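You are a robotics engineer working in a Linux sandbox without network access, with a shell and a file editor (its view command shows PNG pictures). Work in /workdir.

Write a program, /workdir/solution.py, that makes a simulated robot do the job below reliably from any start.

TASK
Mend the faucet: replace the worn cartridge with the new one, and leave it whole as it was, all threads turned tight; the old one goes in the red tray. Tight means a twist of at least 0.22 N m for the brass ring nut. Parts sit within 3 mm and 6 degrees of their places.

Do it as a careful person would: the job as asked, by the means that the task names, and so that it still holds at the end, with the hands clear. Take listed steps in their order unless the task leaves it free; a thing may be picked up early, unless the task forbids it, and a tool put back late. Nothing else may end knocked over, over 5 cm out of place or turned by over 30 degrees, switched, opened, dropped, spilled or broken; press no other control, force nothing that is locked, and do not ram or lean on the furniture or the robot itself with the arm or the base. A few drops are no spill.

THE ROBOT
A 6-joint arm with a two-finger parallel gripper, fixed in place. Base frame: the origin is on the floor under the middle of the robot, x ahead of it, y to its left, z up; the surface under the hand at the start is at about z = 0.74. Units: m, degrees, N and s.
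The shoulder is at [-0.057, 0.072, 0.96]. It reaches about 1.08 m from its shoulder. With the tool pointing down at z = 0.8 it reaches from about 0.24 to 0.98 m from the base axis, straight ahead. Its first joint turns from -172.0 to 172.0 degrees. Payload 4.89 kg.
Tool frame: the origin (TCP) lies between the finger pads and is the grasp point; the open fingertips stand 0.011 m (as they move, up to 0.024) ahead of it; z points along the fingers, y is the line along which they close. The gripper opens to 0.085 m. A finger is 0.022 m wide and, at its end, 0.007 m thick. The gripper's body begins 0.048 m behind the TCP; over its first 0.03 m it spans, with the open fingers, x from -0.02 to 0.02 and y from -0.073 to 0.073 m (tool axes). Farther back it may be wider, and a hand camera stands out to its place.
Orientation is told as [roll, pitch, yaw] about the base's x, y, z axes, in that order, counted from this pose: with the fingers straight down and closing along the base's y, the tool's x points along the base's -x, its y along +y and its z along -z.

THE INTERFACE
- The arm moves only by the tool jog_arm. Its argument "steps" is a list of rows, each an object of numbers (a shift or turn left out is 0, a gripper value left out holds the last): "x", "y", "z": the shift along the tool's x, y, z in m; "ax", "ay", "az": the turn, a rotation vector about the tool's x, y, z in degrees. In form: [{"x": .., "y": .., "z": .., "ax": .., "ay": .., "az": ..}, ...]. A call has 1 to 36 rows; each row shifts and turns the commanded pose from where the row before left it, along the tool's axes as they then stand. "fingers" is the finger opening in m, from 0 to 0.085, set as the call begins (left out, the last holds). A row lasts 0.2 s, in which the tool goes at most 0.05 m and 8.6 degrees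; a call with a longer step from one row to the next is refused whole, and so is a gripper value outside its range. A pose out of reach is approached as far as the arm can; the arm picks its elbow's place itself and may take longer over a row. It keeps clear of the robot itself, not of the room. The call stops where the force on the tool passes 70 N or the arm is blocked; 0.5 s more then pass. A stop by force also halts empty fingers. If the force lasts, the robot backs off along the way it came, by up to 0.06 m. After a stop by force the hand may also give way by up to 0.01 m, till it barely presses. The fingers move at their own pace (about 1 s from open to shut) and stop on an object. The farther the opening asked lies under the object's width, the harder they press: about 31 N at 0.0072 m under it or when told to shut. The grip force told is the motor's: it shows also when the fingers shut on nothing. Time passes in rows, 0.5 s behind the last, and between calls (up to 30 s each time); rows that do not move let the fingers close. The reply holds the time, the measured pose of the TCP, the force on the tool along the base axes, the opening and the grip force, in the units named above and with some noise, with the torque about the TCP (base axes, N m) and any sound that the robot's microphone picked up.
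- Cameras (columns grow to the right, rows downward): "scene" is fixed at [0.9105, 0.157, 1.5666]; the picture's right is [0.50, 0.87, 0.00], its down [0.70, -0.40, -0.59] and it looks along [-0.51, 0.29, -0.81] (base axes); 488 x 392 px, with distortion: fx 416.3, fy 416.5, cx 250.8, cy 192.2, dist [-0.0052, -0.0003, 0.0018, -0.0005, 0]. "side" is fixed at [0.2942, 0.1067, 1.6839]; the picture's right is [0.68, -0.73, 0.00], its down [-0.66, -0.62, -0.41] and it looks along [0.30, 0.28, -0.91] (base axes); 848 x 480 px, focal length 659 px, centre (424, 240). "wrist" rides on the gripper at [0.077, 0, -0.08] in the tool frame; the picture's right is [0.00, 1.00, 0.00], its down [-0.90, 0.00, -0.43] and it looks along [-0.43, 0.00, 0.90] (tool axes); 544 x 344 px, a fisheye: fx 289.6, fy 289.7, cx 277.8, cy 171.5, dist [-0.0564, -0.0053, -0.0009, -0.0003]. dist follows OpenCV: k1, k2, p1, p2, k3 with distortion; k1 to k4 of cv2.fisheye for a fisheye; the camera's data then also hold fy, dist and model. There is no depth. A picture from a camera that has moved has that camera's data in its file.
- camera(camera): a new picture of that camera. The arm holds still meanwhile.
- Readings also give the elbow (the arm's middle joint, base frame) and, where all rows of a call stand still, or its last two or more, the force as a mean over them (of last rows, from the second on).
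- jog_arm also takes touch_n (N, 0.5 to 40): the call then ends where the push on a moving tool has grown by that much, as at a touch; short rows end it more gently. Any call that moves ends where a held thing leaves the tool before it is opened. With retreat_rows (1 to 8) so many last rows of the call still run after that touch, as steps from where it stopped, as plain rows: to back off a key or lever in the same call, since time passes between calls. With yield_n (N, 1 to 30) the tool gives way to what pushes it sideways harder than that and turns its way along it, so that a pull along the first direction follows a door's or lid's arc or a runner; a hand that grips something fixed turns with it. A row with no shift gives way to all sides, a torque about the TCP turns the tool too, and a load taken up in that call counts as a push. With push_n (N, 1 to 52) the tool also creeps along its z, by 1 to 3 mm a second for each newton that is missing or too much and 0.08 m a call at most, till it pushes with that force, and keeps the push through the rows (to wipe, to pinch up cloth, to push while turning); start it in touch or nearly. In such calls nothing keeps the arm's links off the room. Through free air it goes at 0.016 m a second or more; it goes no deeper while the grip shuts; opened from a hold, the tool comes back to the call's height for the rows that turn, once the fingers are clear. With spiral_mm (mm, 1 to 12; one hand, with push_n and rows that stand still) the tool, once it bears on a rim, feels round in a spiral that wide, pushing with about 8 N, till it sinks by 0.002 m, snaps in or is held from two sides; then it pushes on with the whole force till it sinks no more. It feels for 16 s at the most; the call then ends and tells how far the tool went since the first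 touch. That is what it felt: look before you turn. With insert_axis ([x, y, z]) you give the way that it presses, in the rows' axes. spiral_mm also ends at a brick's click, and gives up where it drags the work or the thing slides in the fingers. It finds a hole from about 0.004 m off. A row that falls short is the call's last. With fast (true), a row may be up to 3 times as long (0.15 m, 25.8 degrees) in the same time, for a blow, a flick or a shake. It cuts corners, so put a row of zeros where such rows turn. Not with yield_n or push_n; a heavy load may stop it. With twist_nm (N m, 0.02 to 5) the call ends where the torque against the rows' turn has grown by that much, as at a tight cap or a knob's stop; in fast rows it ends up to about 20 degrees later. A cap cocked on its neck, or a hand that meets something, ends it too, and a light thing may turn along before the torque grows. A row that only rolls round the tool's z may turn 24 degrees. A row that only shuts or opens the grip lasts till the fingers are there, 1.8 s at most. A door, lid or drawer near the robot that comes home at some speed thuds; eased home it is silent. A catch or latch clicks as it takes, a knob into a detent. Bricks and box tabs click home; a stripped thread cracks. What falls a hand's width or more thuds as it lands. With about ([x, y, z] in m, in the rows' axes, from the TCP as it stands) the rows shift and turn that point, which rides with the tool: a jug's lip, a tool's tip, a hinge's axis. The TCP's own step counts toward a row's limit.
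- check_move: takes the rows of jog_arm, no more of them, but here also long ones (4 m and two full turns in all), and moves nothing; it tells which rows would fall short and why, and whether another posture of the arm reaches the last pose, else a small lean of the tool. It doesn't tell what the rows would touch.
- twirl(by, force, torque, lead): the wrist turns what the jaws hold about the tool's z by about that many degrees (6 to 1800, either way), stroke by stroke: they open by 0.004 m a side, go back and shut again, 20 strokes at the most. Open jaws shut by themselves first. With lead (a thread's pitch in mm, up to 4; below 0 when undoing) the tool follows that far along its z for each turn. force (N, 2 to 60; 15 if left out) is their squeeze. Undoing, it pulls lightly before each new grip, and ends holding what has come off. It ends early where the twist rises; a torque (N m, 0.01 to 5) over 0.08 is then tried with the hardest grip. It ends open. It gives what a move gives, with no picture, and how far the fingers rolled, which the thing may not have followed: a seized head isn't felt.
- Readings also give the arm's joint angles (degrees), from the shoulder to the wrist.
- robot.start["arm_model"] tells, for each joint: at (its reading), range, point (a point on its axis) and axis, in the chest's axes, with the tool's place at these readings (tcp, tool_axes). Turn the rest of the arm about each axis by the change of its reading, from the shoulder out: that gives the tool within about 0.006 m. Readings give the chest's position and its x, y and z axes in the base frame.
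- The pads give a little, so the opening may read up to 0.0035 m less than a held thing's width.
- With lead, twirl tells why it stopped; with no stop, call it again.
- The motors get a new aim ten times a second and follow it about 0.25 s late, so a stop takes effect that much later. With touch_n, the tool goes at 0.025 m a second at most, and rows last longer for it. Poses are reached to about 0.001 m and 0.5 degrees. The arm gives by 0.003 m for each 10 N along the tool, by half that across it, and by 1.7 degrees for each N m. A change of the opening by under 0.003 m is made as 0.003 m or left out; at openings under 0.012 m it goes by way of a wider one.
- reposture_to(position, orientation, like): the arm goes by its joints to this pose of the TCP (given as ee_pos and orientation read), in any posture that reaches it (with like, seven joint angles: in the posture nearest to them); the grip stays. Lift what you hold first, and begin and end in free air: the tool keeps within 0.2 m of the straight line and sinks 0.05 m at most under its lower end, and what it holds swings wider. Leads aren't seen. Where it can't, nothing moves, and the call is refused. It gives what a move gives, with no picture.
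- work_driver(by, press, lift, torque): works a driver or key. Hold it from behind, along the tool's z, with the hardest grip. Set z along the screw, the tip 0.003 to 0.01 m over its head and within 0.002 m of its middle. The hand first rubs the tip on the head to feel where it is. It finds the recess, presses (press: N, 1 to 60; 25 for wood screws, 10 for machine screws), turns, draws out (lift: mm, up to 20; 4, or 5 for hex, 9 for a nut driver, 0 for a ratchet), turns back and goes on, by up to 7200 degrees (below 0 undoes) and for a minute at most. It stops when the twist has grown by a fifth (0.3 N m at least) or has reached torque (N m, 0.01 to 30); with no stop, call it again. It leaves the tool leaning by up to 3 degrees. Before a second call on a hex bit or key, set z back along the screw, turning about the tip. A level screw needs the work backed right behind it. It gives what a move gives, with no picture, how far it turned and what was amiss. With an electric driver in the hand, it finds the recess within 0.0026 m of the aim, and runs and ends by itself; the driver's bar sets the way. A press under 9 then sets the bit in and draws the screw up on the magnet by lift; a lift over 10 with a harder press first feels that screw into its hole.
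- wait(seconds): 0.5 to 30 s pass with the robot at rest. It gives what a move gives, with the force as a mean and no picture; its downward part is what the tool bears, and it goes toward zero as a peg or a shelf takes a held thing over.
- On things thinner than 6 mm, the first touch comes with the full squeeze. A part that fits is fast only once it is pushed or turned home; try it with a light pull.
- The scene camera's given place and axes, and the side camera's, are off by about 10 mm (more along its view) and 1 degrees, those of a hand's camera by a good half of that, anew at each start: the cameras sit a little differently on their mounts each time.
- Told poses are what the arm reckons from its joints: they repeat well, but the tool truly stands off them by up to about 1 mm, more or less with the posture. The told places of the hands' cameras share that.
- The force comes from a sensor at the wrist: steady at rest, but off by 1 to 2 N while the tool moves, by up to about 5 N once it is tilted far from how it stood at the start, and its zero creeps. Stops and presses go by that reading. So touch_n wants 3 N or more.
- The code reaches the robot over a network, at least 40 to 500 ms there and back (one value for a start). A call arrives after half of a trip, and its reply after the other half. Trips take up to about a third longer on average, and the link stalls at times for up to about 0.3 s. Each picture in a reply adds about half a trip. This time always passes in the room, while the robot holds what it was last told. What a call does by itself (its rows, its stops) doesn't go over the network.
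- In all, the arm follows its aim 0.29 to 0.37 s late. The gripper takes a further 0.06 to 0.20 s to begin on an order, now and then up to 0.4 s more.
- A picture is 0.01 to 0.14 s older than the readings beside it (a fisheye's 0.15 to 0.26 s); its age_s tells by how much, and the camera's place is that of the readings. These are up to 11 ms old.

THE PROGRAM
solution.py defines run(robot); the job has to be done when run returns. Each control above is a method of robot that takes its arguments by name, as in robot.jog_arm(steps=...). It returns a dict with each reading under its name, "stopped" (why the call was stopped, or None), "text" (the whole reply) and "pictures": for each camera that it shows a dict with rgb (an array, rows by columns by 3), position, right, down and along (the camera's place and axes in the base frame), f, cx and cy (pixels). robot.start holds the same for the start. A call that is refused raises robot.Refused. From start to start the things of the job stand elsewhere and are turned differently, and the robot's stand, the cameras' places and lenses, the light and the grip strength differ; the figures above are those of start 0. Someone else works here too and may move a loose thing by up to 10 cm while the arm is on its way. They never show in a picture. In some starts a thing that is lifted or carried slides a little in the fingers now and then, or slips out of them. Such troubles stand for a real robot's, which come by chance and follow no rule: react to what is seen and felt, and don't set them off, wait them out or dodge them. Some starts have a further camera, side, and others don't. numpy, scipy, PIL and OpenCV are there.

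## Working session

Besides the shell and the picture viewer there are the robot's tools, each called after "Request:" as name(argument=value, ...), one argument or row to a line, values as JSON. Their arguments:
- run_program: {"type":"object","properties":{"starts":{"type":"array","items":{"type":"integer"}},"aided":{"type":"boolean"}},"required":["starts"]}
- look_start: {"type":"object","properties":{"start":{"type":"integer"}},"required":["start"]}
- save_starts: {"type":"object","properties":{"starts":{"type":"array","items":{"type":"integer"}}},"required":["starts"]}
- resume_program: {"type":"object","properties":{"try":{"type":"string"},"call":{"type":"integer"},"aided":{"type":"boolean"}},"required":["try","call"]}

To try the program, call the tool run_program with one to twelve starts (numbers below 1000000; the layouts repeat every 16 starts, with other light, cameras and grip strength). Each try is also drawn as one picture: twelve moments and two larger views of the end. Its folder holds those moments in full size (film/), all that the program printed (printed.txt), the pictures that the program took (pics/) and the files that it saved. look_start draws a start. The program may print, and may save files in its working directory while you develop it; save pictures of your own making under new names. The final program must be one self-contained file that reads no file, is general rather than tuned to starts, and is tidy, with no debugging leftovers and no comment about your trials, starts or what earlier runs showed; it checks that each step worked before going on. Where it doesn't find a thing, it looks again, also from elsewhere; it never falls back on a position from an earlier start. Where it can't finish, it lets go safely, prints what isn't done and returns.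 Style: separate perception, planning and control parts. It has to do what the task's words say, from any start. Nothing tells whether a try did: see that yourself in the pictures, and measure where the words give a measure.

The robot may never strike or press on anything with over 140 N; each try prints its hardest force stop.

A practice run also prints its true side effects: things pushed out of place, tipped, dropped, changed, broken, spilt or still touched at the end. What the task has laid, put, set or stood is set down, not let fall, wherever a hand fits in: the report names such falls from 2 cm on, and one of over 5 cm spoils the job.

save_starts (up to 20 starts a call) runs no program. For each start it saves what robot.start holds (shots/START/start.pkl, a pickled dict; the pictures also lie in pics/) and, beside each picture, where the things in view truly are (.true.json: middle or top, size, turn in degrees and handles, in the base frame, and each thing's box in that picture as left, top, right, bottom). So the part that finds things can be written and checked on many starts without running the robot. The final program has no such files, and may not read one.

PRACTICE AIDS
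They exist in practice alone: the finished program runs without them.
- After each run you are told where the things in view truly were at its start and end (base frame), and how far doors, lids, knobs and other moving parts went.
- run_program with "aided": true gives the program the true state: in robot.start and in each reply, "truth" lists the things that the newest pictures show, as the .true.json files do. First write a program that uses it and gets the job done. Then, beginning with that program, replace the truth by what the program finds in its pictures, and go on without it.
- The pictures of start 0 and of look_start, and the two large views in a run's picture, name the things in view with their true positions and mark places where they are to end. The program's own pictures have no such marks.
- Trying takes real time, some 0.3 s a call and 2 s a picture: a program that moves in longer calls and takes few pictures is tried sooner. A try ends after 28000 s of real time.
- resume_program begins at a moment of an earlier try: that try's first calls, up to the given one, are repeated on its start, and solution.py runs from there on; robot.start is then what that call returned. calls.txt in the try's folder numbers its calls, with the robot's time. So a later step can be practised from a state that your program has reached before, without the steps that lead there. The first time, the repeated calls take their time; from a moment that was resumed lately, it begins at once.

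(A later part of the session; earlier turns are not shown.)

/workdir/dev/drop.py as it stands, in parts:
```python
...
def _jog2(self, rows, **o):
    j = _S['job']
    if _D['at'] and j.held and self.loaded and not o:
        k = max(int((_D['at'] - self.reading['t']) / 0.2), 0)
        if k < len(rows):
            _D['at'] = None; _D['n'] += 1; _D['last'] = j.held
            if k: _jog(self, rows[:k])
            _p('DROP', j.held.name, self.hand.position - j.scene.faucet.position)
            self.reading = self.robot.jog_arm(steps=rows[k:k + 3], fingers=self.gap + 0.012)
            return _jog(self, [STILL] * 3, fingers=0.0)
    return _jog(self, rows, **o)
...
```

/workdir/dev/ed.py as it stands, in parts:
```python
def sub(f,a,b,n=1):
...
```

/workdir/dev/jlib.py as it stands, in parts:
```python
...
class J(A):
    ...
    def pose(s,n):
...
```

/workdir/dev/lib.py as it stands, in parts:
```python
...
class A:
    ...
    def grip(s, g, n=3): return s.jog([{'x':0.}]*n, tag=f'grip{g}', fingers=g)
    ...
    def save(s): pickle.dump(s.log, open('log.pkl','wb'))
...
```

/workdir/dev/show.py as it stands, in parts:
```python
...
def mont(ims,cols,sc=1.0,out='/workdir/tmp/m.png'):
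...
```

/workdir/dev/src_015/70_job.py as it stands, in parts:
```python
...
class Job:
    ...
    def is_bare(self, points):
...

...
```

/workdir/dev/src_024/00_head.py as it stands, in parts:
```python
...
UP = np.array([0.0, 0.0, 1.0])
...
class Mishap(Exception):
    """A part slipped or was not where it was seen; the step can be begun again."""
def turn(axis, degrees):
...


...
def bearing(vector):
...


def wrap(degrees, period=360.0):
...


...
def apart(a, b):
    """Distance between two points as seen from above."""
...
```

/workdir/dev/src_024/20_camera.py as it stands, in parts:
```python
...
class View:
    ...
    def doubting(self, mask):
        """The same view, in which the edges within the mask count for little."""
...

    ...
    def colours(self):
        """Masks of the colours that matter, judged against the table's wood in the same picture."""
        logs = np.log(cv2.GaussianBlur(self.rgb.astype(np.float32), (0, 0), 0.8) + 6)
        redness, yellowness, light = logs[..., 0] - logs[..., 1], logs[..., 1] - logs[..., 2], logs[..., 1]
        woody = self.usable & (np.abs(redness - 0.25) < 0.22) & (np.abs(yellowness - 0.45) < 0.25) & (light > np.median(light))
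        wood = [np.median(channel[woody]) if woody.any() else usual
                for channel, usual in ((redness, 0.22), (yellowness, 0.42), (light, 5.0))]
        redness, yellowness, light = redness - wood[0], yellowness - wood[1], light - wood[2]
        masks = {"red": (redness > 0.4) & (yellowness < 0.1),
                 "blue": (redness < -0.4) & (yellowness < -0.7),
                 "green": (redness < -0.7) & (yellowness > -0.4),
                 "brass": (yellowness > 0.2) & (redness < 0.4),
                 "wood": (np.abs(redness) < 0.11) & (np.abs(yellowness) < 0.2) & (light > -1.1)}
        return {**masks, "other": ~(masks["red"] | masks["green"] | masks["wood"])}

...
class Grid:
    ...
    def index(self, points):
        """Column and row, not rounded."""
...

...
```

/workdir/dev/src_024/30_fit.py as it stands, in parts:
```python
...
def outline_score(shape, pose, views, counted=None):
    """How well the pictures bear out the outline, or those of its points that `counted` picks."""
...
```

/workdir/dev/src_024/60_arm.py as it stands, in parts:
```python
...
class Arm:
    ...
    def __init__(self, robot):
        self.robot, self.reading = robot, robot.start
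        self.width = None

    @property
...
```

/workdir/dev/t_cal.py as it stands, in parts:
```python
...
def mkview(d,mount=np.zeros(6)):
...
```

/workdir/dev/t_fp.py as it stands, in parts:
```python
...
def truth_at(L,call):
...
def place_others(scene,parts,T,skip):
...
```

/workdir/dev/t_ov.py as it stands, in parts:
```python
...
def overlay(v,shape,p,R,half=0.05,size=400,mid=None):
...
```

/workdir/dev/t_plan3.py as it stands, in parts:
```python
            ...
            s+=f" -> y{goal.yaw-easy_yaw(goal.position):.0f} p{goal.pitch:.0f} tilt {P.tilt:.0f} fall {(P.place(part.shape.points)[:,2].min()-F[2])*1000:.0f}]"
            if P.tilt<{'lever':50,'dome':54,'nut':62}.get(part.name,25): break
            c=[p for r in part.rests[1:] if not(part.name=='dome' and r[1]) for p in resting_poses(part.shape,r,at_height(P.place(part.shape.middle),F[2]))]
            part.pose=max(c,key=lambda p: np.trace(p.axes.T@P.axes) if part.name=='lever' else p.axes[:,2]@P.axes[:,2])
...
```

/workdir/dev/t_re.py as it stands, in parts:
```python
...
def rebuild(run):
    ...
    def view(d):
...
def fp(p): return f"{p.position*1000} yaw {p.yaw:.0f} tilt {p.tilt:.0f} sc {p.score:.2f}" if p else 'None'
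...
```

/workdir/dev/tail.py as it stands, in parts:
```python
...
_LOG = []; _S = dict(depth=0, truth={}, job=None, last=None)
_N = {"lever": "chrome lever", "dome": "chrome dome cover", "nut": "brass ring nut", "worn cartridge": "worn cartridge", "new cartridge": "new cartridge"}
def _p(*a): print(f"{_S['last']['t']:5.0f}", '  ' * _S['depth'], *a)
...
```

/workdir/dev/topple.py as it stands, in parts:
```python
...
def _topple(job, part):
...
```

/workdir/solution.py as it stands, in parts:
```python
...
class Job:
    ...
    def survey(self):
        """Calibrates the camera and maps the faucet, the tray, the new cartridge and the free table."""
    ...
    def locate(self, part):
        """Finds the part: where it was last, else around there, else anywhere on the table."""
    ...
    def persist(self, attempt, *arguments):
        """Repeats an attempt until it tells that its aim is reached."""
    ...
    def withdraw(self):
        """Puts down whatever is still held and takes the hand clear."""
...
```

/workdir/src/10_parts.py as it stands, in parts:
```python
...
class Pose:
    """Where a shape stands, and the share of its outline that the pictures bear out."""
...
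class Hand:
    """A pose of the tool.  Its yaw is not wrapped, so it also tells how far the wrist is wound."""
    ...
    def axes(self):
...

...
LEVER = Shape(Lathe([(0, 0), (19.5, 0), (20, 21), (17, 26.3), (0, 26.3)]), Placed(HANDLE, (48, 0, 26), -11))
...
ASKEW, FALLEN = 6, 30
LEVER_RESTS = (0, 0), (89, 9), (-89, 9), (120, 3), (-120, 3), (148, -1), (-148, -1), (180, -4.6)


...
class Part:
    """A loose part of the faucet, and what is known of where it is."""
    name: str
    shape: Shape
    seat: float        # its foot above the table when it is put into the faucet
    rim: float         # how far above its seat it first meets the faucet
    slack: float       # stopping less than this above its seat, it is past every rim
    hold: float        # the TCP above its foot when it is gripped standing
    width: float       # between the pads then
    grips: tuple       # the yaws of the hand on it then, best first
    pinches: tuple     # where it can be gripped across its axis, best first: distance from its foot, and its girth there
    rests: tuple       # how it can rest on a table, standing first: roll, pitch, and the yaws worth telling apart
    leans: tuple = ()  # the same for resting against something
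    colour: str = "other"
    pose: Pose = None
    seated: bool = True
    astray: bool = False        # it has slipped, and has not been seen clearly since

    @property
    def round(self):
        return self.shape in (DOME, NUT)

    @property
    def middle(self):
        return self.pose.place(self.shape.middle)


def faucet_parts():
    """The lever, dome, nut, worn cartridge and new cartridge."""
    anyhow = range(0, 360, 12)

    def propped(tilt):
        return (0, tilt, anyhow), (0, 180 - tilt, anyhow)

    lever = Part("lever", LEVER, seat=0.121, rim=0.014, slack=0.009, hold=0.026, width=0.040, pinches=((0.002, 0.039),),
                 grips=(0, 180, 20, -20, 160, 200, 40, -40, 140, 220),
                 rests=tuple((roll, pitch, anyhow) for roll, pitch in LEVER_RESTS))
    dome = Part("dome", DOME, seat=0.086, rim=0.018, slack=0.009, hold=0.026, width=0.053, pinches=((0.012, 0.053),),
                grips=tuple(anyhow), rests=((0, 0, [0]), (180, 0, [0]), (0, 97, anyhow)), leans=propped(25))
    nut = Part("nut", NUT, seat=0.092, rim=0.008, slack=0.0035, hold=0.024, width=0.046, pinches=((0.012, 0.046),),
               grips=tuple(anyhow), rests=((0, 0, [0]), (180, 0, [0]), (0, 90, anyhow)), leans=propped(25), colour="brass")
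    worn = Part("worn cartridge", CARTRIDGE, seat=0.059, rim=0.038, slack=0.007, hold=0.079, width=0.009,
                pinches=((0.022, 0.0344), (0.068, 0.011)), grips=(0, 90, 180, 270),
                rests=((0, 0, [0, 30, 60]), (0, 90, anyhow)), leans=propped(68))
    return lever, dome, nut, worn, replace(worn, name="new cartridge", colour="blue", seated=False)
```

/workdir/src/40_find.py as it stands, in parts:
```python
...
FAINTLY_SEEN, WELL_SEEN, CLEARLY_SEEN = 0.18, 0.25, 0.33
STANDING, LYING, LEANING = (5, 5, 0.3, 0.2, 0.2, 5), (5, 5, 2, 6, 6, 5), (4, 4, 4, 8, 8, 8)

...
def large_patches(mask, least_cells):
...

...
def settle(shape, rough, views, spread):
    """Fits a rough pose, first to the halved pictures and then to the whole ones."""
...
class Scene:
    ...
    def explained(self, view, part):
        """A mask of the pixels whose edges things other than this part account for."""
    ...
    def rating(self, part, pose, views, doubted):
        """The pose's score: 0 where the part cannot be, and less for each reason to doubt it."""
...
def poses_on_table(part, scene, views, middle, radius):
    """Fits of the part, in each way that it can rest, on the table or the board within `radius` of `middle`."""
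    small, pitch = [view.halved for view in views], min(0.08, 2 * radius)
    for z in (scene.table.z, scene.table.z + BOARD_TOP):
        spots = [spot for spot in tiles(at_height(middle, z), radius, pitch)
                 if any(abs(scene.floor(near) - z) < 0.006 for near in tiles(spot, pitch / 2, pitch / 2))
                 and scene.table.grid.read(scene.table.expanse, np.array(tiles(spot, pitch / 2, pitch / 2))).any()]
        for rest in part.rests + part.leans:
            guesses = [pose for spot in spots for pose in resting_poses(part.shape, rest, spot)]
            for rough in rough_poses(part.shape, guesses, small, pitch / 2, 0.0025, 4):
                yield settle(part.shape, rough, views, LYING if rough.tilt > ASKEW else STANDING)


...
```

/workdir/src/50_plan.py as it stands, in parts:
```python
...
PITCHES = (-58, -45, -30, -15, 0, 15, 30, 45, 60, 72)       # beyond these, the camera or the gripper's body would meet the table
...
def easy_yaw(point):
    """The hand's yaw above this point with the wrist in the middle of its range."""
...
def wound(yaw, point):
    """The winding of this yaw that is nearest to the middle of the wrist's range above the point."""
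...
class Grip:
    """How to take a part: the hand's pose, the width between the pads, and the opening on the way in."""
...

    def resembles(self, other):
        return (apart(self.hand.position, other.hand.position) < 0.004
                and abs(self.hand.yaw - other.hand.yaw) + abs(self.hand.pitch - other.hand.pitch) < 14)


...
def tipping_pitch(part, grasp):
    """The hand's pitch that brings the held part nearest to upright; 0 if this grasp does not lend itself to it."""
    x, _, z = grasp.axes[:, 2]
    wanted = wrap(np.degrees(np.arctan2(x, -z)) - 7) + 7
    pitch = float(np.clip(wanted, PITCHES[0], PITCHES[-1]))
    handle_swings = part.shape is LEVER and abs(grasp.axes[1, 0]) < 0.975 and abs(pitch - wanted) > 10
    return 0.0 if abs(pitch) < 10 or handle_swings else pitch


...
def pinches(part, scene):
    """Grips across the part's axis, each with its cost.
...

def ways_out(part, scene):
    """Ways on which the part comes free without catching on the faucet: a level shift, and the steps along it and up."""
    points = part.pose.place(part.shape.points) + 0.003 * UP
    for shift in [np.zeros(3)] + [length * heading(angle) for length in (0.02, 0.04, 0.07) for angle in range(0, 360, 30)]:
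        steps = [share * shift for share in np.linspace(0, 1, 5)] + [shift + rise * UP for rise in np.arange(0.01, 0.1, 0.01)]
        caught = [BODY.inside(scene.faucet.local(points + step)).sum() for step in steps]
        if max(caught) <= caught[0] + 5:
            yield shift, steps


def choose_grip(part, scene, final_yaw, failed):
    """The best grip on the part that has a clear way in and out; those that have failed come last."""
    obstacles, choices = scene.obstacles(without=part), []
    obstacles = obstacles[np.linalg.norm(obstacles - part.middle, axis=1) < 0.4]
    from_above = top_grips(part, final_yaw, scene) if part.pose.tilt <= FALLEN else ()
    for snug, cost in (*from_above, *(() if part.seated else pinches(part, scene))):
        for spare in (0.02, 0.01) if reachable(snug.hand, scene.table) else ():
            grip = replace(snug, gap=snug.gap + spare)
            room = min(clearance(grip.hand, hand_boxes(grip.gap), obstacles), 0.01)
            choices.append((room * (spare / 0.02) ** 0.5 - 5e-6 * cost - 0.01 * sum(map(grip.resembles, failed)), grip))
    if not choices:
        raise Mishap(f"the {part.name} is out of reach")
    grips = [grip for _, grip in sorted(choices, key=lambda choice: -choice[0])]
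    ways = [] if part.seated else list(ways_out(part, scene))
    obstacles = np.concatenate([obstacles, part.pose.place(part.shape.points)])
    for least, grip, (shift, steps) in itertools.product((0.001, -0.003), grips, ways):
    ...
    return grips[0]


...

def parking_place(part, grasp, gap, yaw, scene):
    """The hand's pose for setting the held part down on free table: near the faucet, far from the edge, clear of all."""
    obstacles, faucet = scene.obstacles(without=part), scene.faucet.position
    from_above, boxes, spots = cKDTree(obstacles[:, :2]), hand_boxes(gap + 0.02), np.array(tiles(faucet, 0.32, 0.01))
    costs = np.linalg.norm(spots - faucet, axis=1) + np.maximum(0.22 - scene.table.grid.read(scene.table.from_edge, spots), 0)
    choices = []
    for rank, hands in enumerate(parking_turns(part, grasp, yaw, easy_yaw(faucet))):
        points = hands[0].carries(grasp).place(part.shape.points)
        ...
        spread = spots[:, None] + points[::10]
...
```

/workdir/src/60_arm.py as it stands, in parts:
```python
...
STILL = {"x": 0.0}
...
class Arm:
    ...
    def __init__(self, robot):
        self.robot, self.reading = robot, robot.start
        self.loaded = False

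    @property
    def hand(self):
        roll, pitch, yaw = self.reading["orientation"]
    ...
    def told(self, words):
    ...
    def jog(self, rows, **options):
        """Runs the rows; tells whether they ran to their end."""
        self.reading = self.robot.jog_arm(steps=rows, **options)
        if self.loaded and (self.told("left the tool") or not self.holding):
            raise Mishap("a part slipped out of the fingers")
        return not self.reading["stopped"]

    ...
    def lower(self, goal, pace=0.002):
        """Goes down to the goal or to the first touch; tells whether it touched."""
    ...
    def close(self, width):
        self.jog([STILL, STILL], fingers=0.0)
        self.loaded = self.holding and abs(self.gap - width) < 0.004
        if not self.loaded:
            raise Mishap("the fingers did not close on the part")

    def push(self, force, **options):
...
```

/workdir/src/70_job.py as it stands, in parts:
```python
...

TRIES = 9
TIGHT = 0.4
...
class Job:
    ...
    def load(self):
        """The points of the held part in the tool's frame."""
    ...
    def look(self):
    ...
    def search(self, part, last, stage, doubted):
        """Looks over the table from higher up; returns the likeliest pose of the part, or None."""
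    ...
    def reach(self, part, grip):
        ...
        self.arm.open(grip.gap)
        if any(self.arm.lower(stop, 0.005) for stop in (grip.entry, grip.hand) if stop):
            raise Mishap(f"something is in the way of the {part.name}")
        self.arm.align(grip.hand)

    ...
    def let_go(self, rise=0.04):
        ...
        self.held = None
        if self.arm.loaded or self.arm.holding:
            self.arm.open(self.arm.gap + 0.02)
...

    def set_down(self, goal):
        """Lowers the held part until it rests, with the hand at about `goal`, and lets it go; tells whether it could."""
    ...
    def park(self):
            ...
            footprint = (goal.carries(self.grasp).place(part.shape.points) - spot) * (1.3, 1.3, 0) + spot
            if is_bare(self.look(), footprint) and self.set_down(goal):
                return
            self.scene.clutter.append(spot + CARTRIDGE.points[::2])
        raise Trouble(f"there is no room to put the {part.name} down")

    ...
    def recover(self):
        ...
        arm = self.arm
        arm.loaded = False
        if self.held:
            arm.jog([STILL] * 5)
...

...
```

```bash
cd /workdir/dev && cat > t_b.py <<'E'
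from t_fp import *
run='026_start34'; scene,parts,L,view=rebuild(run); part=parts[0]; ims=[]
calls=[int(c) for c,d in L]
for call in (364,418):
    k=calls.index(call); T=truth_at(L,call); place_others(scene,parts,T,part); part.seated=False
    V=[view(d) for c,d in L[k-1:k+1]]; t=T['chrome lever']; print(t['centre'],t['yaw'],t['tilt'])
    wary=[v.doubting(scene.explained(v,part)) for v in V]
    for roll,pitch in ((89,9),(-89,9),(90,0),(-90,0),(90,20),(-90,20)):
        A=turn('z',t['yaw'])@turn('xy',(roll,pitch)); P=Pose(np.array(t['centre'])-A@((LEVER.low+LEVER.high)/2),A)
        Q=settle(LEVER,P,wary,LYING); print(roll,pitch,'%.2f'%outline_score(LEVER,P,wary),fp(Q),'rating %.2f'%scene.rating(part,Q,wary,()),np.round(Rotation.from_matrix(Q.axes).as_euler('xyz',degrees=True)))
        if roll==89 or roll==-89: ims+=[overlay(v,part.shape,Q.position,Q.axes,0.07,300) for v in V]
    for r in (0.03,0.1):
      fits=sorted(poses_on_table(part,scene,wary,np.array(L[k][1]['ee_pos']),r),key=lambda p:-p.score)
      for p in fits[:4]: print('   ',r,fp(p),'rating %.2f'%scene.rating(part,p,wary,()),np.round(Rotation.from_matrix(p.axes).as_euler('xyz',degrees=True)))
mont(ims,4)
E
python t_b.py
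```

```text
[0.429, 0.539, 0.756] 32.0 90
89 9 0.10 [394.12 538.66 757.15] yaw 30 tilt 85 sc 0.13 rating 0.09 [85. 11. 30.]
-89 9 0.36 [413.69 506.7  760.72] yaw 33 tilt 98 sc 0.36 rating 0.32 [-98.   4.  33.]
90 0 0.11 [394.78 538.45 754.01] yaw 32 tilt 84 sc 0.14 rating 0.10 [84. -1. 32.]
-90 0 0.29 [414.2  506.23 760.7 ] yaw 33 tilt 102 sc 0.37 rating 0.33 [-102.    1.   33.]
90 20 0.08 [398.29 540.5  763.15] yaw 32 tilt 82 sc 0.12 rating 0.00 [81. 23. 32.]
-90 20 0.26 [411.86 508.34 760.94] yaw 35 tilt 77 sc 0.37 rating 0.33 [-76.  17.  35.]
    0.03 [414.72 506.22 764.35] yaw 34 tilt 110 sc 0.38 rating 0.34 [-110.    3.   34.]
    0.03 [411.73 510.13 755.45] yaw 34 tilt 76 sc 0.37 rating 0.33 [-76.  12.  34.]
    0.03 [391.5  523.8  756.39] yaw 56 tilt 83 sc 0.28 rating 0.25 [83. 10. 56.]
    0.03 [389.62 526.26 764.85] yaw 57 tilt 115 sc 0.27 rating 0.00 [116.   7.  57.]
    0.1 [414.72 506.22 764.35] yaw 34 tilt 110 sc 0.38 rating 0.34 [-110.    3.   34.]
    0.1 [411.73 510.13 755.45] yaw 34 tilt 76 sc 0.37 rating 0.33 [-76.  12.  34.]
    0.1 [489.29 582.43 766.83] yaw -122 tilt 118 sc 0.28 rating 0.08 [ 118.    3. -122.]
    0.1 [391.5  523.8  756.39] yaw 56 tilt 83 sc 0.28 rating 0.25 [83. 10. 56.]
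[0.426, 0.55, 0.756] 29.0 90
89 9 0.11 [391.55 551.84 761.25] yaw 26 tilt 89 sc 0.12 rating 0.09 [89.  5. 26.]
-89 9 0.34 [408.35 519.   760.7 ] yaw 29 tilt 98 sc 0.38 rating 0.34 [-98.   3.  29.]
90 0 0.11 [392.31 551.82 754.92] yaw 26 tilt 86 sc 0.12 rating 0.09 [86. -7. 26.]
-90 0 0.31 [408.81 519.01 760.06] yaw 30 tilt 99 sc 0.38 rating 0.34 [-99.   2.  30.]
90 20 0.11 [394.46 553.62 764.67] yaw 26 tilt 87 sc 0.12 rating 0.00 [87. 18. 26.]
-90 20 0.28 [407.43 519.63 769.14] yaw 27 tilt 103 sc 0.34 rating 0.30 [-103.   14.   27.]
    0.03 [388.36 541.76 764.84] yaw 55 tilt 111 sc 0.34 rating 0.00 [112.  10.  55.]
    0.03 [411.09 518.88 766.95] yaw 30 tilt 116 sc 0.34 rating 0.31 [-116.    7.   30.]
    0.03 [404.56 516.4  763.07] yaw 29 tilt 100 sc 0.33 rating 0.29 [-100.    4.   29.]
    0.03 [406.24 529.33 767.92] yaw 44 tilt 175 sc 0.27 rating 0.00 [-176.    4.   44.]
    0.1 [388.36 541.76 764.84] yaw 55 tilt 111 sc 0.34 rating 0.00 [112.  10.  55.]
    0.1 [411.09 518.88 766.95] yaw 30 tilt 116 sc 0.34 rating 0.31 [-116.    7.   30.]
    0.1 [404.56 516.4  763.07] yaw 29 tilt 100 sc 0.33 rating 0.29 [-100.    4.   29.]
    0.1 [406.24 529.33 767.92] yaw 44 tilt 175 sc 0.27 rating 0.00 [-176.    4.   44.]
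```

View /workdir/tmp/m.png

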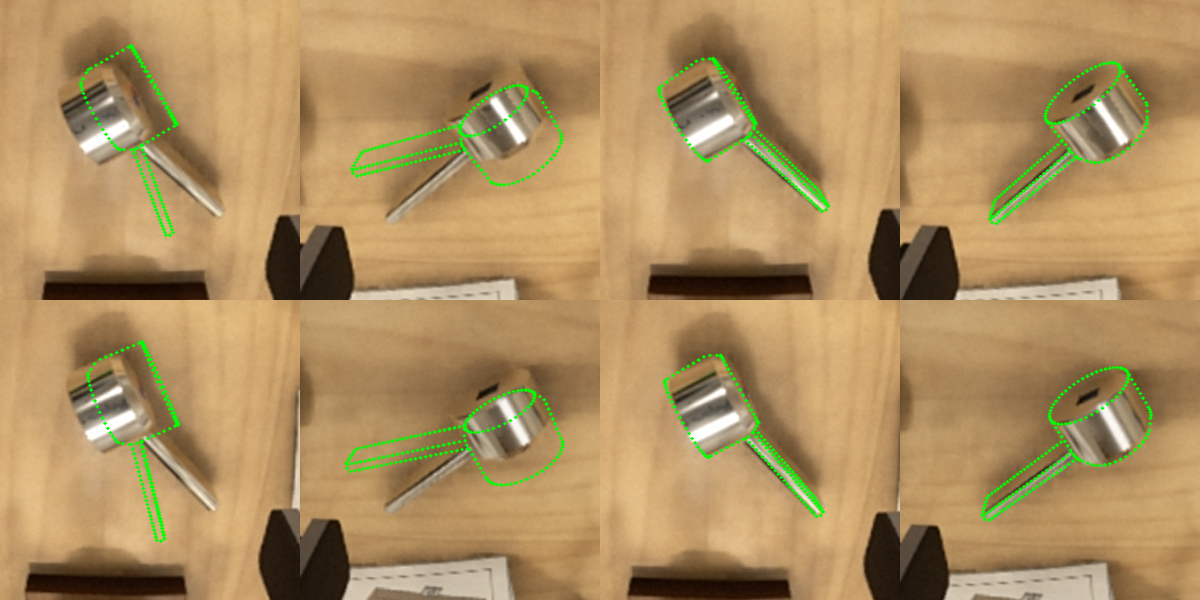

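```bash
cd /workdir && for n in "chrome lever" "chrome dome cover" "brass ring nut" "cartridge"; do echo "== $n"; grep -h "TRUE moved.*$n" runs/0{1[5-9],2*}_*/printed.txt | python -c "
import sys,re,collections
c=collections.Counter()
for l in sys.stdin:
    m=re.search(r'-> \[\s*(\S+)\s+(\S+)\s+(\S+)\s*\].*tilt (\d+)',l)
    if m and float(m[3])<0.8: c[int(m[4])]+=1
print(sorted(c.items()))"; done
```

```text
== chrome lever
[(0, 35), (90, 10), (141, 1), (160, 1), (164, 1), (174, 1), (175, 14)]
== chrome dome cover
[(0, 27), (56, 1), (57, 1), (65, 1), (137, 1), (139, 1), (180, 35)]
== brass ring nut
[(0, 17), (90, 2), (150, 1), (180, 13)]
== cartridge
[(0, 13), (65, 1), (78, 1), (85, 1), (90, 8)]
```

```bash
cd /workdir && cp -r src dev/src_026 && cd dev && python - <<'E'
from ed import sub
# rests and leans
sub('10_parts.py','''LEVER_RESTS = (0, 0), (89, 9), (-89, 9), (120, 3), (-120, 3), (148, -1), (-148, -1), (180, -4.6)
''','')
sub('10_parts.py','''    rests: tuple       # how it can rest on a table, standing first: roll, pitch, and the yaws worth telling apart
    leans: tuple = ()  # the same for resting against something
''','''    balance: float     # let go with less tilt than this, it comes to stand
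    rests: tuple       # how it can rest on a table, standing first: roll, pitch, and the yaws worth telling apart
    leans: tuple       # the same for resting against something
''')
sub('10_parts.py','''                 grips=(0, 180, 20, -20, 160, 200, 40, -40, 140, 220),
                 rests=tuple((roll, pitch, anyhow) for roll, pitch in LEVER_RESTS))
''','''                 grips=(0, 180, 20, -20, 160, 200, 40, -40, 140, 220), balance=50,
                 rests=((0, 0, anyhow), (90, 9, anyhow), (-90, 9, anyhow), (180, -4.6, anyhow)),
                 leans=tuple((roll, 0, anyhow) for roll in (120, -120, 150, -150)))
''')
sub('10_parts.py','''                grips=tuple(anyhow), rests=((0, 0, [0]), (180, 0, [0]), (0, 97, anyhow)), leans=propped(25))
''','''                grips=tuple(anyhow), balance=55, rests=((0, 0, [0]), (180, 0, [0])), leans=propped(25) + propped(70))
''')
sub('10_parts.py','''               grips=tuple(anyhow), rests=((0, 0, [0]), (180, 0, [0]), (0, 90, anyhow)), leans=propped(25), colour="brass")
''','''               grips=tuple(anyhow), balance=35, rests=((0, 0, [0]), (180, 0, [0]), (0, 90, anyhow)), leans=propped(25),
               colour="brass")
''')
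sub('10_parts.py','''grips=(0, 90, 180, 270),
''','''grips=(0, 90, 180, 270), balance=30,
''')
sub('40_find.py','''STANDING, LYING, LEANING = (5, 5, 0.3, 0.2, 0.2, 5), (5, 5, 2, 6, 6, 5), (4, 4, 4, 8, 8, 8)''',
 '''RESTING, LEANING = (5, 5, 0.3, 0.2, 0.2, 5), (4, 4, 4, 8, 8, 8)''')
sub('40_find.py','''LYING if rough.tilt > ASKEW else STANDING)''','''RESTING if rest in part.rests else LEANING)''')
sub('20_camera.py','''(yellowness > 0.2) & (redness < 0.4),''','''(yellowness > 0.2) & (np.abs(redness - 0.08) < 0.32),''')
sub('20_camera.py','''        return {**masks, "other": ~(masks["red"] | masks["green"] | masks["wood"])}''',
'''        return {**masks, "other": ~(ndimage.binary_dilation(masks["red"] | masks["green"], iterations=2) | masks["wood"])}''')
E
cd /workdir && sed -i 's/STANDING/RESTING/g' src/*.py && ./mk.sh && cd dev && python - <<'E'
from t_fp import *
from PIL import Image
ims=[]
for run,calls in (('026_start37',(415,417)),('026_start34',(425,427)),('026_start36',(202,205))):
    D=load(run); L=dict((int(c),d) for c,d in D['log'])
    row=[]
    for c in calls:
        v=mkview(L[c],D['mount']); m=v.colours; im=(v.rgb*0.5).astype(np.uint8)
        im[m['other']]=(255,255,255); im[m['brass']]=(255,200,0); im[m['green']]=(0,255,0); im[m['red']]=(255,0,0); im[large_patches(m['green'],150)]=(0,120,0); row.append(im)
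    ims.append(np.hstack(row))
Image.fromarray(np.vstack(ims)).save('/workdir/tmp/m.png')
E
```

```text
1795 solution.py
```

View /workdir/tmp/m.png

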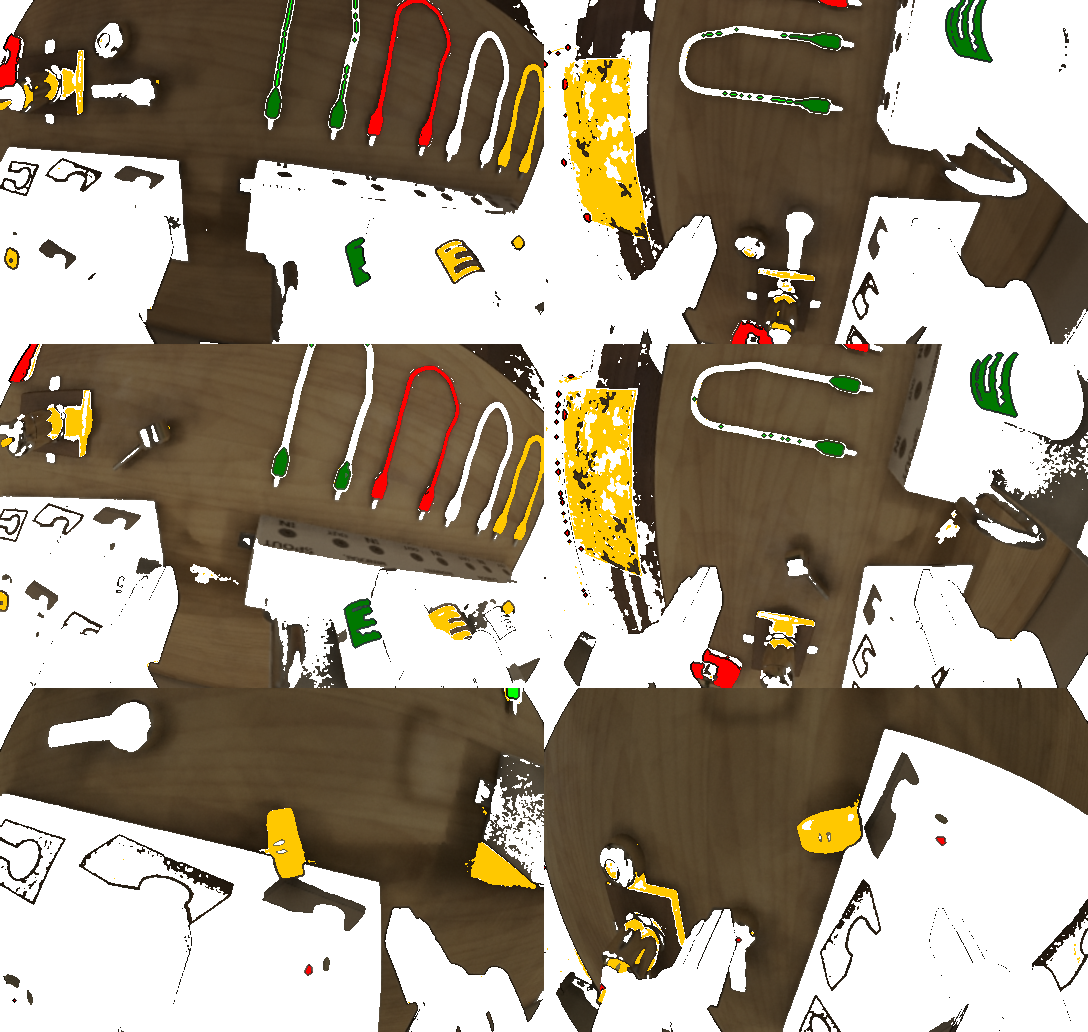

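```bash
cd /workdir/dev && python - <<'E'
from ed import sub
sub('20_camera.py','''(redness < -0.7) & (yellowness > -0.4),''','''(redness < -0.42) & (yellowness > -0.25),''')
# holding
sub('60_arm.py','''        self.loaded = False

    @property
    def hand(self):''','''        self.width = None       # of the part that the fingers have closed on

    @property
    def hand(self):''')
sub('60_arm.py','''        if self.loaded and (self.told("left the tool") or not self.holding):
''','''        if self.width and (self.told("left the tool") or not self.holding or self.gap < 0.7 * self.width):
''')
sub('60_arm.py','''        self.loaded = False
        self.jog([STILL], fingers''','''        self.width = None
        self.jog([STILL], fingers''')
sub('60_arm.py','''        self.loaded = self.holding and abs(self.gap - width) < 0.004
        if not self.loaded:
            raise Mishap("the fingers did not close on the part")
''','''        if not self.holding or abs(self.gap - width) > 0.004:
            raise Mishap("the fingers did not close on the part")
        self.width = width
''')
sub('60_arm.py','''        self.loaded = False
        self.reading = self.robot.twirl''','''        self.width = None
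        self.reading = self.robot.twirl''')
sub('70_job.py','''        arm.loaded = False
''','''        arm.width = None
''')
sub('70_job.py','''if self.arm.loaded or self.arm.holding:''','''if self.arm.width or self.arm.holding:''')
# reach
sub('70_job.py','''        if any(self.arm.lower(stop, 0.005) for stop in (grip.entry, grip.hand) if stop):
            raise Mishap(f"something is in the way of the {part.name}")
''','''        for stop in filter(None, (grip.entry, grip.hand)):
            if self.arm.lower(stop, 0.005) and np.linalg.norm(self.arm.hand.position - stop.position) > 0.002:
                raise Mishap(f"something is in the way of the {part.name}")
''')
sub('70_job.py','TRIES = 9','TRIES = 14')
# tipping
sub('50_plan.py','''    """The hand's pitch that brings the held part nearest to upright; 0 if this grasp does not lend itself to it."""
    x, _, z = grasp.axes[:, 2]
    wanted = wrap(np.degrees(np.arctan2(x, -z)) - 7) + 7
    pitch = float(np.clip(wanted, PITCHES[0], PITCHES[-1]))
    handle_swings = part.shape is LEVER and abs(grasp.axes[1, 0]) < 0.975 and abs(pitch - wanted) > 10
    return 0.0 if abs(pitch) < 10 or handle_swings else pitch
''','''    """The hand's pitch that lets the held part stand, or else lie on its side; 0 if this grasp does not lend itself to it."""
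    x, y, z = grasp.axes[:, 2]
    upright = wrap(np.degrees(np.arctan2(x, -z)) - 7) + 7
    stands = PITCHES[0] - part.balance < upright < PITCHES[-1] + part.balance
    pitch = float(np.clip(upright if stands else upright - np.copysign(90, upright), PITCHES[0], PITCHES[-1]))
    handle_swings = part.shape is LEVER and abs(grasp.axes[1, 0]) < 0.975 and abs(pitch - upright) > 10
    return 0.0 if abs(pitch) < 10 or abs(y) > 0.8 or handle_swings else pitch
''')
sub('50_plan.py','''    def resembles(self, other):
        return (apart(self.hand.position, other.hand.position) < 0.004
                and abs(self.hand.yaw - other.hand.yaw) + abs(self.hand.pitch - other.hand.pitch) < 14)
''','''    def likeness(self, other):
        """1 for much the same grip, less for one whose fingers close along the same line, else 0."""
        a, b = self.hand, other.hand
        if apart(a.position, b.position) < 0.004 and abs(a.yaw - b.yaw) + abs(a.pitch - b.pitch) < 14:
            return 1.0
        return 0.4 * (apart(a.position, b.position) < 0.015 and abs(wrap(a.yaw - b.yaw, 180)) < 20)
''')
sub('50_plan.py','sum(map(grip.resembles, failed))','sum(map(grip.likeness, failed))')
sub('50_plan.py','''def ways_out(part, scene):''','''def face_grips(part):
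    """Grips on the two faces of a round part that lies on its side, each with its cost: for getting it out of a corner."""
    width = part.shape.high[2]
    for yaw in bearing(part.pose.axes[:, 2]) + np.array([-90, 90]) if part.round and abs(part.pose.tilt - 90) < 15 else ():
        hand = Hand(part.middle + 0.02 * UP, wound(yaw, part.middle))
        yield Grip(hand, width, width), 2000 + abs(hand.yaw - easy_yaw(hand.position))


def ways_out(part, scene):''')
sub('50_plan.py','''    for snug, cost in (*from_above, *(() if part.seated else pinches(part, scene))):''',
'''    for snug, cost in (*from_above, *(() if part.seated else pinches(part, scene)), *face_grips(part)):''')
sub('50_plan.py','''def parking_place(part, grasp, gap, yaw, scene):
    """The hand's pose for setting the held part down on free table: near the faucet, far from the edge, clear of all."""
''','''def parking_place(part, grasp, gap, yaw, scene):
    """The hand's pose for setting the held part down on free table: near the faucet, far from the edge, clear of all.

    A part that has to be tipped again and again is tried at other places.
    """
''')
sub('50_plan.py','''    choices = []
    for rank, hands in''','''    costs += 0.04 * sum(np.linalg.norm(spots - earlier, axis=1) < 0.1 for earlier in part.tipped_at[:-1])
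    choices = []
    for rank, hands in''')
sub('10_parts.py','''    astray: bool = False        # it has slipped, and has not been seen clearly since
''','''    astray: bool = False        # it has slipped, and has not been seen clearly since
    tipped_at: tuple = ()       # where it was set down since it last stood
''')
sub('70_job.py','''            if is_bare(self.look(), footprint) and self.set_down(goal):
                return
''','''            if is_bare(self.look(), footprint) and self.set_down(goal):
                part.tipped_at = (*part.tipped_at, spot) if part.pose.tilt > FALLEN else ()
                return
''')
E
cd /workdir; sed -i 's/self\.loaded and not o/self.width and not o/' dev/drop.py; ./mk.sh; grep -n loaded src/*.py; cd dev; sed -i "s/c=\[p for r in part.rests\[1:\] if not(part.name=='dome' and r\[1\])/c=[p for r in part.rests[1:]/; s/'nut':62/'nut':40/" t_plan3.py; (python t_plan3.py 1 026_start32 > ../tmp/p1.txt 2>&1 &) ; python t_replay.py 026_start34 1030 1330 0.15; cat ../tmp/p1.txt
```

```text
1814 solution.py
src/60_arm.py:116:    def resists_pull(self, unloaded, force):
src/60_arm.py:121:            firm = unloaded - self.lift > force
src/70_job.py:359:        unloaded = arm.lift
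src/70_job.py:361:        fast = arm.resists_pull(unloaded, 2.5)
026_start34 new [393.37 528.45 740.27] yaw -1 tilt 0 sc 0.27
1039 lever r0.03 old 0.27 => [412.9  507.9  760.61] yaw 33 tilt 90 sc 0.36 err 1 truetilt 90 2s
1039 lever r0.1 old 0.27 => [412.9  507.9  760.61] yaw 33 tilt 90 sc 0.36 err 1 truetilt 90 14s
1114 lever r0.03 old 0.50 => [393.48 512.64 765.87] yaw -176 tilt 172 sc 0.49 err 0 truetilt 175 2s
1114 lever r0.1 old 0.50 => [393.48 512.64 765.87] yaw -176 tilt 172 sc 0.49 err 0 truetilt 175 18s
1193 lever r0.03 old 0.30 => [408.07 519.67 760.59] yaw 27 tilt 90 sc 0.29 err 2 truetilt 90 2s
1193 lever r0.1 old 0.30 => [408.07 519.67 760.59] yaw 27 tilt 90 sc 0.29 err 2 truetilt 90 14s
1219 lever r0.14 old 0.32 => [408.68 519.22 758.86] yaw 30 tilt 96 sc 0.34 err 1 truetilt 90 32s
1256 lever r0.03 old 0.32 => [229.75 550.52 760.6 ] yaw -105 tilt 90 sc 0.02 err 190 truetilt 90 2s
1256 lever r0.1 old 0.32 => [382.9  514.05 760.61] yaw 21 tilt 90 sc 0.18 err 24 truetilt 90 13s
1288 lever r0.14 old 0.31 => [388.64 540.06 760.56] yaw 55 tilt 90 sc 0.27 err 8 truetilt 90 32s
1326 lever r0.03 old 0.23 => [248.29 551.56 760.59] yaw -70 tilt 90 sc 0.02 err 186 truetilt 90 2s
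1326 lever r0.1 old 0.26 => [382.97 516.02 760.6 ] yaw 20 tilt 90 sc 0.22 err 23 truetilt 90 14s
026_start32 [0.49 0.48 0.74] easy 36
  lever (-90, 9) at [184.  58.   0.]: [y22 p0 w39 z32 -> y-78 p72 tilt 18 fall 11] 2s
  lever (90, 9) at [ -46. -148.    0.]: [y-148 p-15 w39 z32 -> y-80 p72 tilt 15 fall 12] 2s
  dome (180, 0) at [ -6. -85.   0.]: [y46 p-58 w53 z34 -> y-77 p72 tilt 50 fall -0] 4s
  dome (180, 0) at [  -2. -112.    0.]: [y34 p-58 w53 z34 -> y-77 p72 tilt 50 fall 0] 4s
  nut (180, 0) at [ -88. -100.    0.]: [y118 p-30 w46 z28 -> y-80 p60 tilt 90 fall 0] [y-92 p-15 w46 z35 -> y-80 p72 tilt 15 fall 1] 4s
  worn cartridge (0, 90) at [23. 81.  0.]: [y-1 p0 w34 z29 BLOCKED -> y-80 p72 tilt 23 fall 0] 5s
  lever (-90, 9) at [  95. -203.    0.]: [y15 p-30 w39 z31 -> y-74 p60 tilt 0 fall 12] 1s
  lever (-90, 9) at [   3. -128.    0.]: [y64 p-30 w39 z31 -> y-74 p60 tilt 0 fall 12] 2s
  dome (180, 0) at [ 34. -79.   0.]: [y63 p-58 w53 z34 -> y-77 p72 tilt 50 fall -0] 4s
  dome (180, 0) at [158. -10.   0.]: [y-149 p-30 w53 z29 -> y-78 p60 tilt 90 fall 0] [y50 p-58 w53 z34 -> y-77 p72 tilt 50 fall -0] 8s
  nut (180, 0) at [77.  3. 16.]: [y147 p0 w46 z42 BLOCKED -> y-80 p72 tilt 108 fall 0] [y-77 p-15 w46 z35 -> y-80 p72 tilt 3 fall 5] 11s
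  worn cartridge (0, 90) at [ 42. -93.   0.]: [y-134 p0 w34 z29 -> y-81 p72 tilt 18 fall 0] 2s
  lever (-90, 9) at [   1. -101.    0.]: [y107 p-58 w39 z34 -> y-85 p32 tilt 15 fall 7] 1s
  lever (90, 9) at [-5. 46. 16.]: [y40 p15 w39 z48 -> y-81 p0 tilt 104 fall 0] [y-83 p-30 w39 z31 -> y-80 p60 tilt 15 fall 7] 3s
  dome (180, 0) at [-53. -95.   0.]: [y60 p-58 w53 z34 -> y-77 p72 tilt 50 fall -0] 4s
  dome (180, 0) at [192. -81.   4.]: [y68 p-30 w53 z33 -> y-78 p60 tilt 90 fall 0] [y50 p-58 w53 z34 -> y-77 p72 tilt 50 fall -0] 7s
  nut (180, 0) at [ 146. -106.    4.]: [y69 p-30 w46 z32 -> y-80 p60 tilt 90 fall 0] [y-92 p-15 w46 z35 -> y-80 p72 tilt 15 fall 1] 3s
  worn cartridge (0, 90) at [  14. -192.    0.]: [y-101 p-30 w34 z28 -> y-81 p60 tilt 0 fall 0] 2s
  lever (90, 9) at [-57.  21.  16.]: [y-70 p-30 w39 z47 -> y-81 p60 tilt 0 fall 12] 1s
  lever (180, -4.6) at [-53. -11.  16.]: [y-45 p-15 w39 z53 -> y-77 p72 tilt 93 fall 0] [y-79 p-30 w39 z31 -> y-81 p60 tilt 0 fall 12] 3s
  dome (180, 0) at [  16. -150.    0.]: [y38 p-58 w53 z34 -> y-77 p72 tilt 50 fall 0] 4s
  dome (180, 0) at [ -52. -106.    0.]: [y61 p-58 w53 z34 -> y-77 p72 tilt 50 fall -0] 4s
  nut (180, 0) at [ 15. -84.   0.]: [y62 p-30 w46 z28 -> y-80 p60 tilt 90 fall 0] [y-92 p-15 w46 z35 -> y-80 p72 tilt 15 fall 1] 4s
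  worn cartridge (0, 90) at [-140.   15.    0.]: [y-93 p-30 w34 z28 -> y-81 p60 tilt 0 fall 0] 2s
```

```bash
cd /workdir && cat > dev/topple2.py <<'E'


_fg = face_grips; _F = dict(n=0)
def face_grips(part):
    for g, c in _fg(part):
        yield g, (-3000 if _F['n'] else c)
_pick = Job.pick
def _pick2(self, part, grip):
    if abs(grip.width - 0.016) < 0.001: _F['n'] = 0; _p('FACE GRIP')
    return _pick(self, part, grip)
Job.pick = _pick2
def _run(robot):
    job = Job(robot); lost = []
    job.survey()
    try:
        _topple(job, job.lever); job.locate(job.lever); _topple(job, job.dome); job.locate(job.dome); job.persist(job.find_axis)
        job.persist(job.take_off, job.nut)
        for k in range(2):
            _F['n'] = k
            _topple(job, job.nut); job.locate(job.nut)
            job.persist(job.put_on, job.nut)
            job.nut.seated = False
        job.nut.seated = True
        job.persist(job.put_on, job.dome); job.persist(job.put_on, job.lever)
    except (Trouble, Mishap, robot.Refused) as trouble:
        print('LOST', trouble); lost.append(str(trouble))
    job.withdraw()
    print('\n' * 3, ' ' * 3000, 'LOST', lost)
E
cat src/*.py dev/tail.py dev/topple.py dev/topple2.py > solution.py && python -c "import solution"
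```

```text
(no output)
```

Request:
run_program(
  starts=[40,41,42,43,44,45],
  aided=true,
)

```text
start 40: the simulator could not run this start; take another

start 41: the program ran to its end; ended at 1106 s after 459 calls; force stops 0; side effects: none; picture: runs/027_start41/film.png
truly, at the start (base frame, m): new cartridge middle [0.471, 0.52, 0.779], turned -98.0 degrees; chrome dome cover middle [0.637, 0.53, 0.841], turned 0.0 degrees; chrome lever middle [0.667, 0.53, 0.879], turned 0.0 degrees; red tray top [0.831, 0.491, 0.744], turned -10.0 degrees; green tube middle [0.252, 0.435, 0.744]
truly, at the end (base frame, m): new cartridge middle [0.471, 0.52, 0.779], turned -98.0 degrees; chrome dome cover middle [0.637, 0.53, 0.843], turned 77.0 degrees; chrome lever middle [0.667, 0.529, 0.88], turned -2.0 degrees; red tray top [0.831, 0.491, 0.744], turned -10.0 degrees; faucet leaflet middle [0.609, 0.729, 0.873], turned -3.0 degrees; red tray middle [0.831, 0.491, 0.754], turned -10.0 degrees
                                                                                                                                                                                                                                                                                                                                                                                                                                                                                                                                                                                                                                                                                                                                                                                                                                                                                                                                                                                                                                                                                                                                                                                                                                                                                                                                                                                                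                                                                                                                                                                                                                                                                                                                                                                                                                                                                                                                                                                                                                                                                                                                                                                                                                                                                                                                                                                                                                                                                                                                                                                                       . mishaps []

start 42: the program ran to its end; ended at 1037 s after 374 calls; force stops 0; side effects: none; picture: runs/027_start42/film.png
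truly, at the start (base frame, m): new cartridge middle [0.355, 0.428, 0.779], turned 20.0 degrees; chrome dome cover middle [0.487, 0.53, 0.841], turned 0.0 degrees; chrome lever middle [0.517, 0.53, 0.879], turned 0.0 degrees; red tray top [0.671, 0.43, 0.744], turned 14.0 degrees; green tube plug middle [0.142, 0.547, 0.748], turned 0.0 degrees; green tube middle [0.102, 0.434, 0.744]; green tube plug middle [0.062, 0.547, 0.748], turned 0.0 degrees; red tube plug middle [0.009, 0.547, 0.748], turned 0.0 degrees
truly, at the end (base frame, m): 
                                                                                                                                                                                                                                                                                                                                                                                                                                                                                                                                                                                                                                                                                                                                                                                                                                                                                                                                                                                                                                                                                                                                                                                                                                                                                                                                                                                                                                                                                                                                                                                                                                                                                                                                                                                                                                                                                                                 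                                                                                                                                                                                                                                                                                                                                                                                                                                                                                                                                                                                                                          . mishaps ['1009 there is no room to put the dome down']

start 43: the program ran to its end; ended at 1805 s after 637 calls; force stops 0; side effects: none; picture: runs/027_start43/film.png
truly, at the start (base frame, m): new cartridge middle [0.367, 0.423, 0.779], turned -51.0 degrees; chrome dome cover middle [0.487, 0.53, 0.841], turned 0.0 degrees; chrome lever middle [0.517, 0.53, 0.879], turned 0.0 degrees; red tray top [0.606, 0.407, 0.744], turned 12.0 degrees; red tray middle [0.606, 0.407, 0.754], turned 12.0 degrees
truly, at the end (base frame, m): new cartridge middle [0.367, 0.423, 0.779], turned -51.0 degrees; chrome dome cover middle [0.277, 0.393, 0.766], turned -141.0 degrees; brass ring nut middle [0.487, 0.53, 0.84], turned 74.0 degrees; chrome lever middle [0.453, 0.404, 0.758], turned -90.0 degrees; worn cartridge middle [0.487, 0.529, 0.838], turned 0.0 degrees; red tray top [0.606, 0.407, 0.744], turned 12.0 degrees; faucet leaflet middle [0.427, 0.778, 0.873], turned 15.0 degrees; red tray middle [0.606, 0.407, 0.754], turned 12.0 degrees
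                                                                                                                                                                                                                                                                                                                                                                                                                                                                                                                                                                                                                                                                                                                                                                                                                                                                                                                                                                                                                                                                                                                                                                                                                                                                                                                                                                                                                                                                                                                                                                                                                                                                                                                                                                                                                                                                                                                                                                   .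 mishaps ['1320 the fingers did not close on the part', '1345 the fingers did not close on the part', '1390 the fingers did not close on the part', '1420 the fingers did not close on the part', '1470 the fingers did not close on the part', '1520 the fingers did not close on the part', '1571 the fingers did not close on the part', '1622 the fingers did not close on the part', '1666 the fingers did not close on the part', '1697 the fingers did not close on the part', '1743 the fingers did not close on the part', '1772 the fingers did not close on the part', '1796 the fingers did not close on the part']

start 44: the program ran to its end; ended at 2013 s after 637 calls; force stops 0; side effects: none; picture: runs/027_start44/film.png
truly, at the start (base frame, m): new cartridge middle [0.591, 0.563, 0.779], turned 3.0 degrees; chrome dome cover middle [0.687, 0.48, 0.841], turned 0.0 degrees; chrome lever middle [0.717, 0.48, 0.879], turned 0.0 degrees; red tray top [0.816, 0.339, 0.744], turned -16.0 degrees; green tube middle [0.302, 0.384, 0.744]; green tube plug middle [0.342, 0.497, 0.748], turned 0.0 degrees; red tube middle [0.169, 0.385, 0.744]; green tube plug middle [0.262, 0.497, 0.748], turned 0.0 degrees; red tube plug middle [0.209, 0.497, 0.748], turned 0.0 degrees; red tube plug middle [0.129, 0.497, 0.748], turned 0.0 degrees
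truly, at the end (base frame, m): new cartridge middle [0.591, 0.563, 0.779], turned 3.0 degrees; chrome dome cover middle [0.525, 0.504, 0.767], turned 28.0 degrees; brass ring nut middle [0.687, 0.48, 0.84], turned 90.0 degrees; chrome lever middle [0.575, 0.351, 0.758], turned -4.0 degrees; worn cartridge middle [0.687, 0.479, 0.838], turned 0.0 degrees; red tray top [0.816, 0.339, 0.744], turned -16.0 degrees; red tray middle [0.816, 0.339, 0.754], turned -16.0 degrees; faucet leaflet middle [0.711, 0.776, 0.873], turned -1.0 degrees
                                                                                                                                                                                                                                                                                                                                                                                                                                                                                                                                                                                                                                                                                                                                                                                                                                                                                                                                                                                                                                                                                                                                                                                                                                                                                                                                                                                                                                                                                                                                                                                                                                                                                                                                                                                                                                                                                                                               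                                                       . mishaps ['1048 the fingers did not close on the part', '1372 the fingers did not close on the part', '1405 the fingers did not close on the part', '1433 the fingers did not close on the part', '1479 the fingers did not close on the part', '1510 the fingers did not close on the part', '1564 the fingers did not close on the part', '1602 the dome has moved', '1648 the fingers did not close on the part', '1672 the fingers did not close on the part', '1719 the fingers did not close on the part', '1766 the fingers did not close on the part', '2004 the fingers did not close on the part']

start 45: the program ran to its end; ended at 2959 s after 811 calls; force stops 0; side effects: none; picture: runs/027_start45/film.png
truly, at the start (base frame, m): new cartridge middle [0.358, 0.403, 0.779], turned -56.0 degrees; chrome dome cover middle [0.487, 0.53, 0.841], turned 0.0 degrees; chrome lever middle [0.517, 0.53, 0.879], turned 0.0 degrees; red tray top [0.669, 0.408, 0.744], turned -8.0 degrees; green tube middle [0.102, 0.435, 0.744]; green tube plug middle [0.062, 0.547, 0.748], turned 0.0 degrees; green tube plug middle [0.142, 0.547, 0.748], turned 0.0 degrees; red tube middle [-0.031, 0.435, 0.744]; red tube plug middle [0.009, 0.547, 0.748], turned 0.0 degrees; red tube plug middle [-0.071, 0.547, 0.748], turned 0.0 degrees
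truly, at the end (base frame, m): new cartridge middle [0.358, 0.403, 0.779], turned -56.0 degrees; chrome dome cover middle [0.299, 0.579, 0.766], turned 130.0 degrees; brass ring nut middle [0.487, 0.53, 0.84], turned 37.0 degrees; chrome lever middle [0.418, 0.425, 0.758], turned -81.0 degrees; worn cartridge middle [0.487, 0.528, 0.838], turned 0.0 degrees; red tray top [0.669, 0.408, 0.744], turned -8.0 degrees; red tray middle [0.669, 0.408, 0.754], turned -8.0 degrees; faucet leaflet middle [0.504, 0.845, 0.873], turned 10.0 degrees
                                                                                                                                                                                                                                                                                                                                                                                                                                                                                                                                                                                                                                                                                                                                                                                                                                                                                                                                                                                                                                                                                                                                                                                                                                                                                                                                                                                                                                                                                                                                                                                                                                                                                                                                                                                                                                                                                                                             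                                      . mishaps ['1174 the fingers did not close on the part', '1222 the fingers did not close on the part', '1271 the fingers did not close on the part', '1575 the fingers did not close on the part', '1860 the fingers did not close on the part', '2155 the fingers did not close on the part', '2198 the fingers did not close on the part', '2244 the fingers did not close on the part', '2288 the fingers did not close on the part', '2332 the fingers did not close on the part', '2633 the fingers did not close on the part', '2657 the fingers did not close on the part', '2951 the fingers did not close on the part']
```

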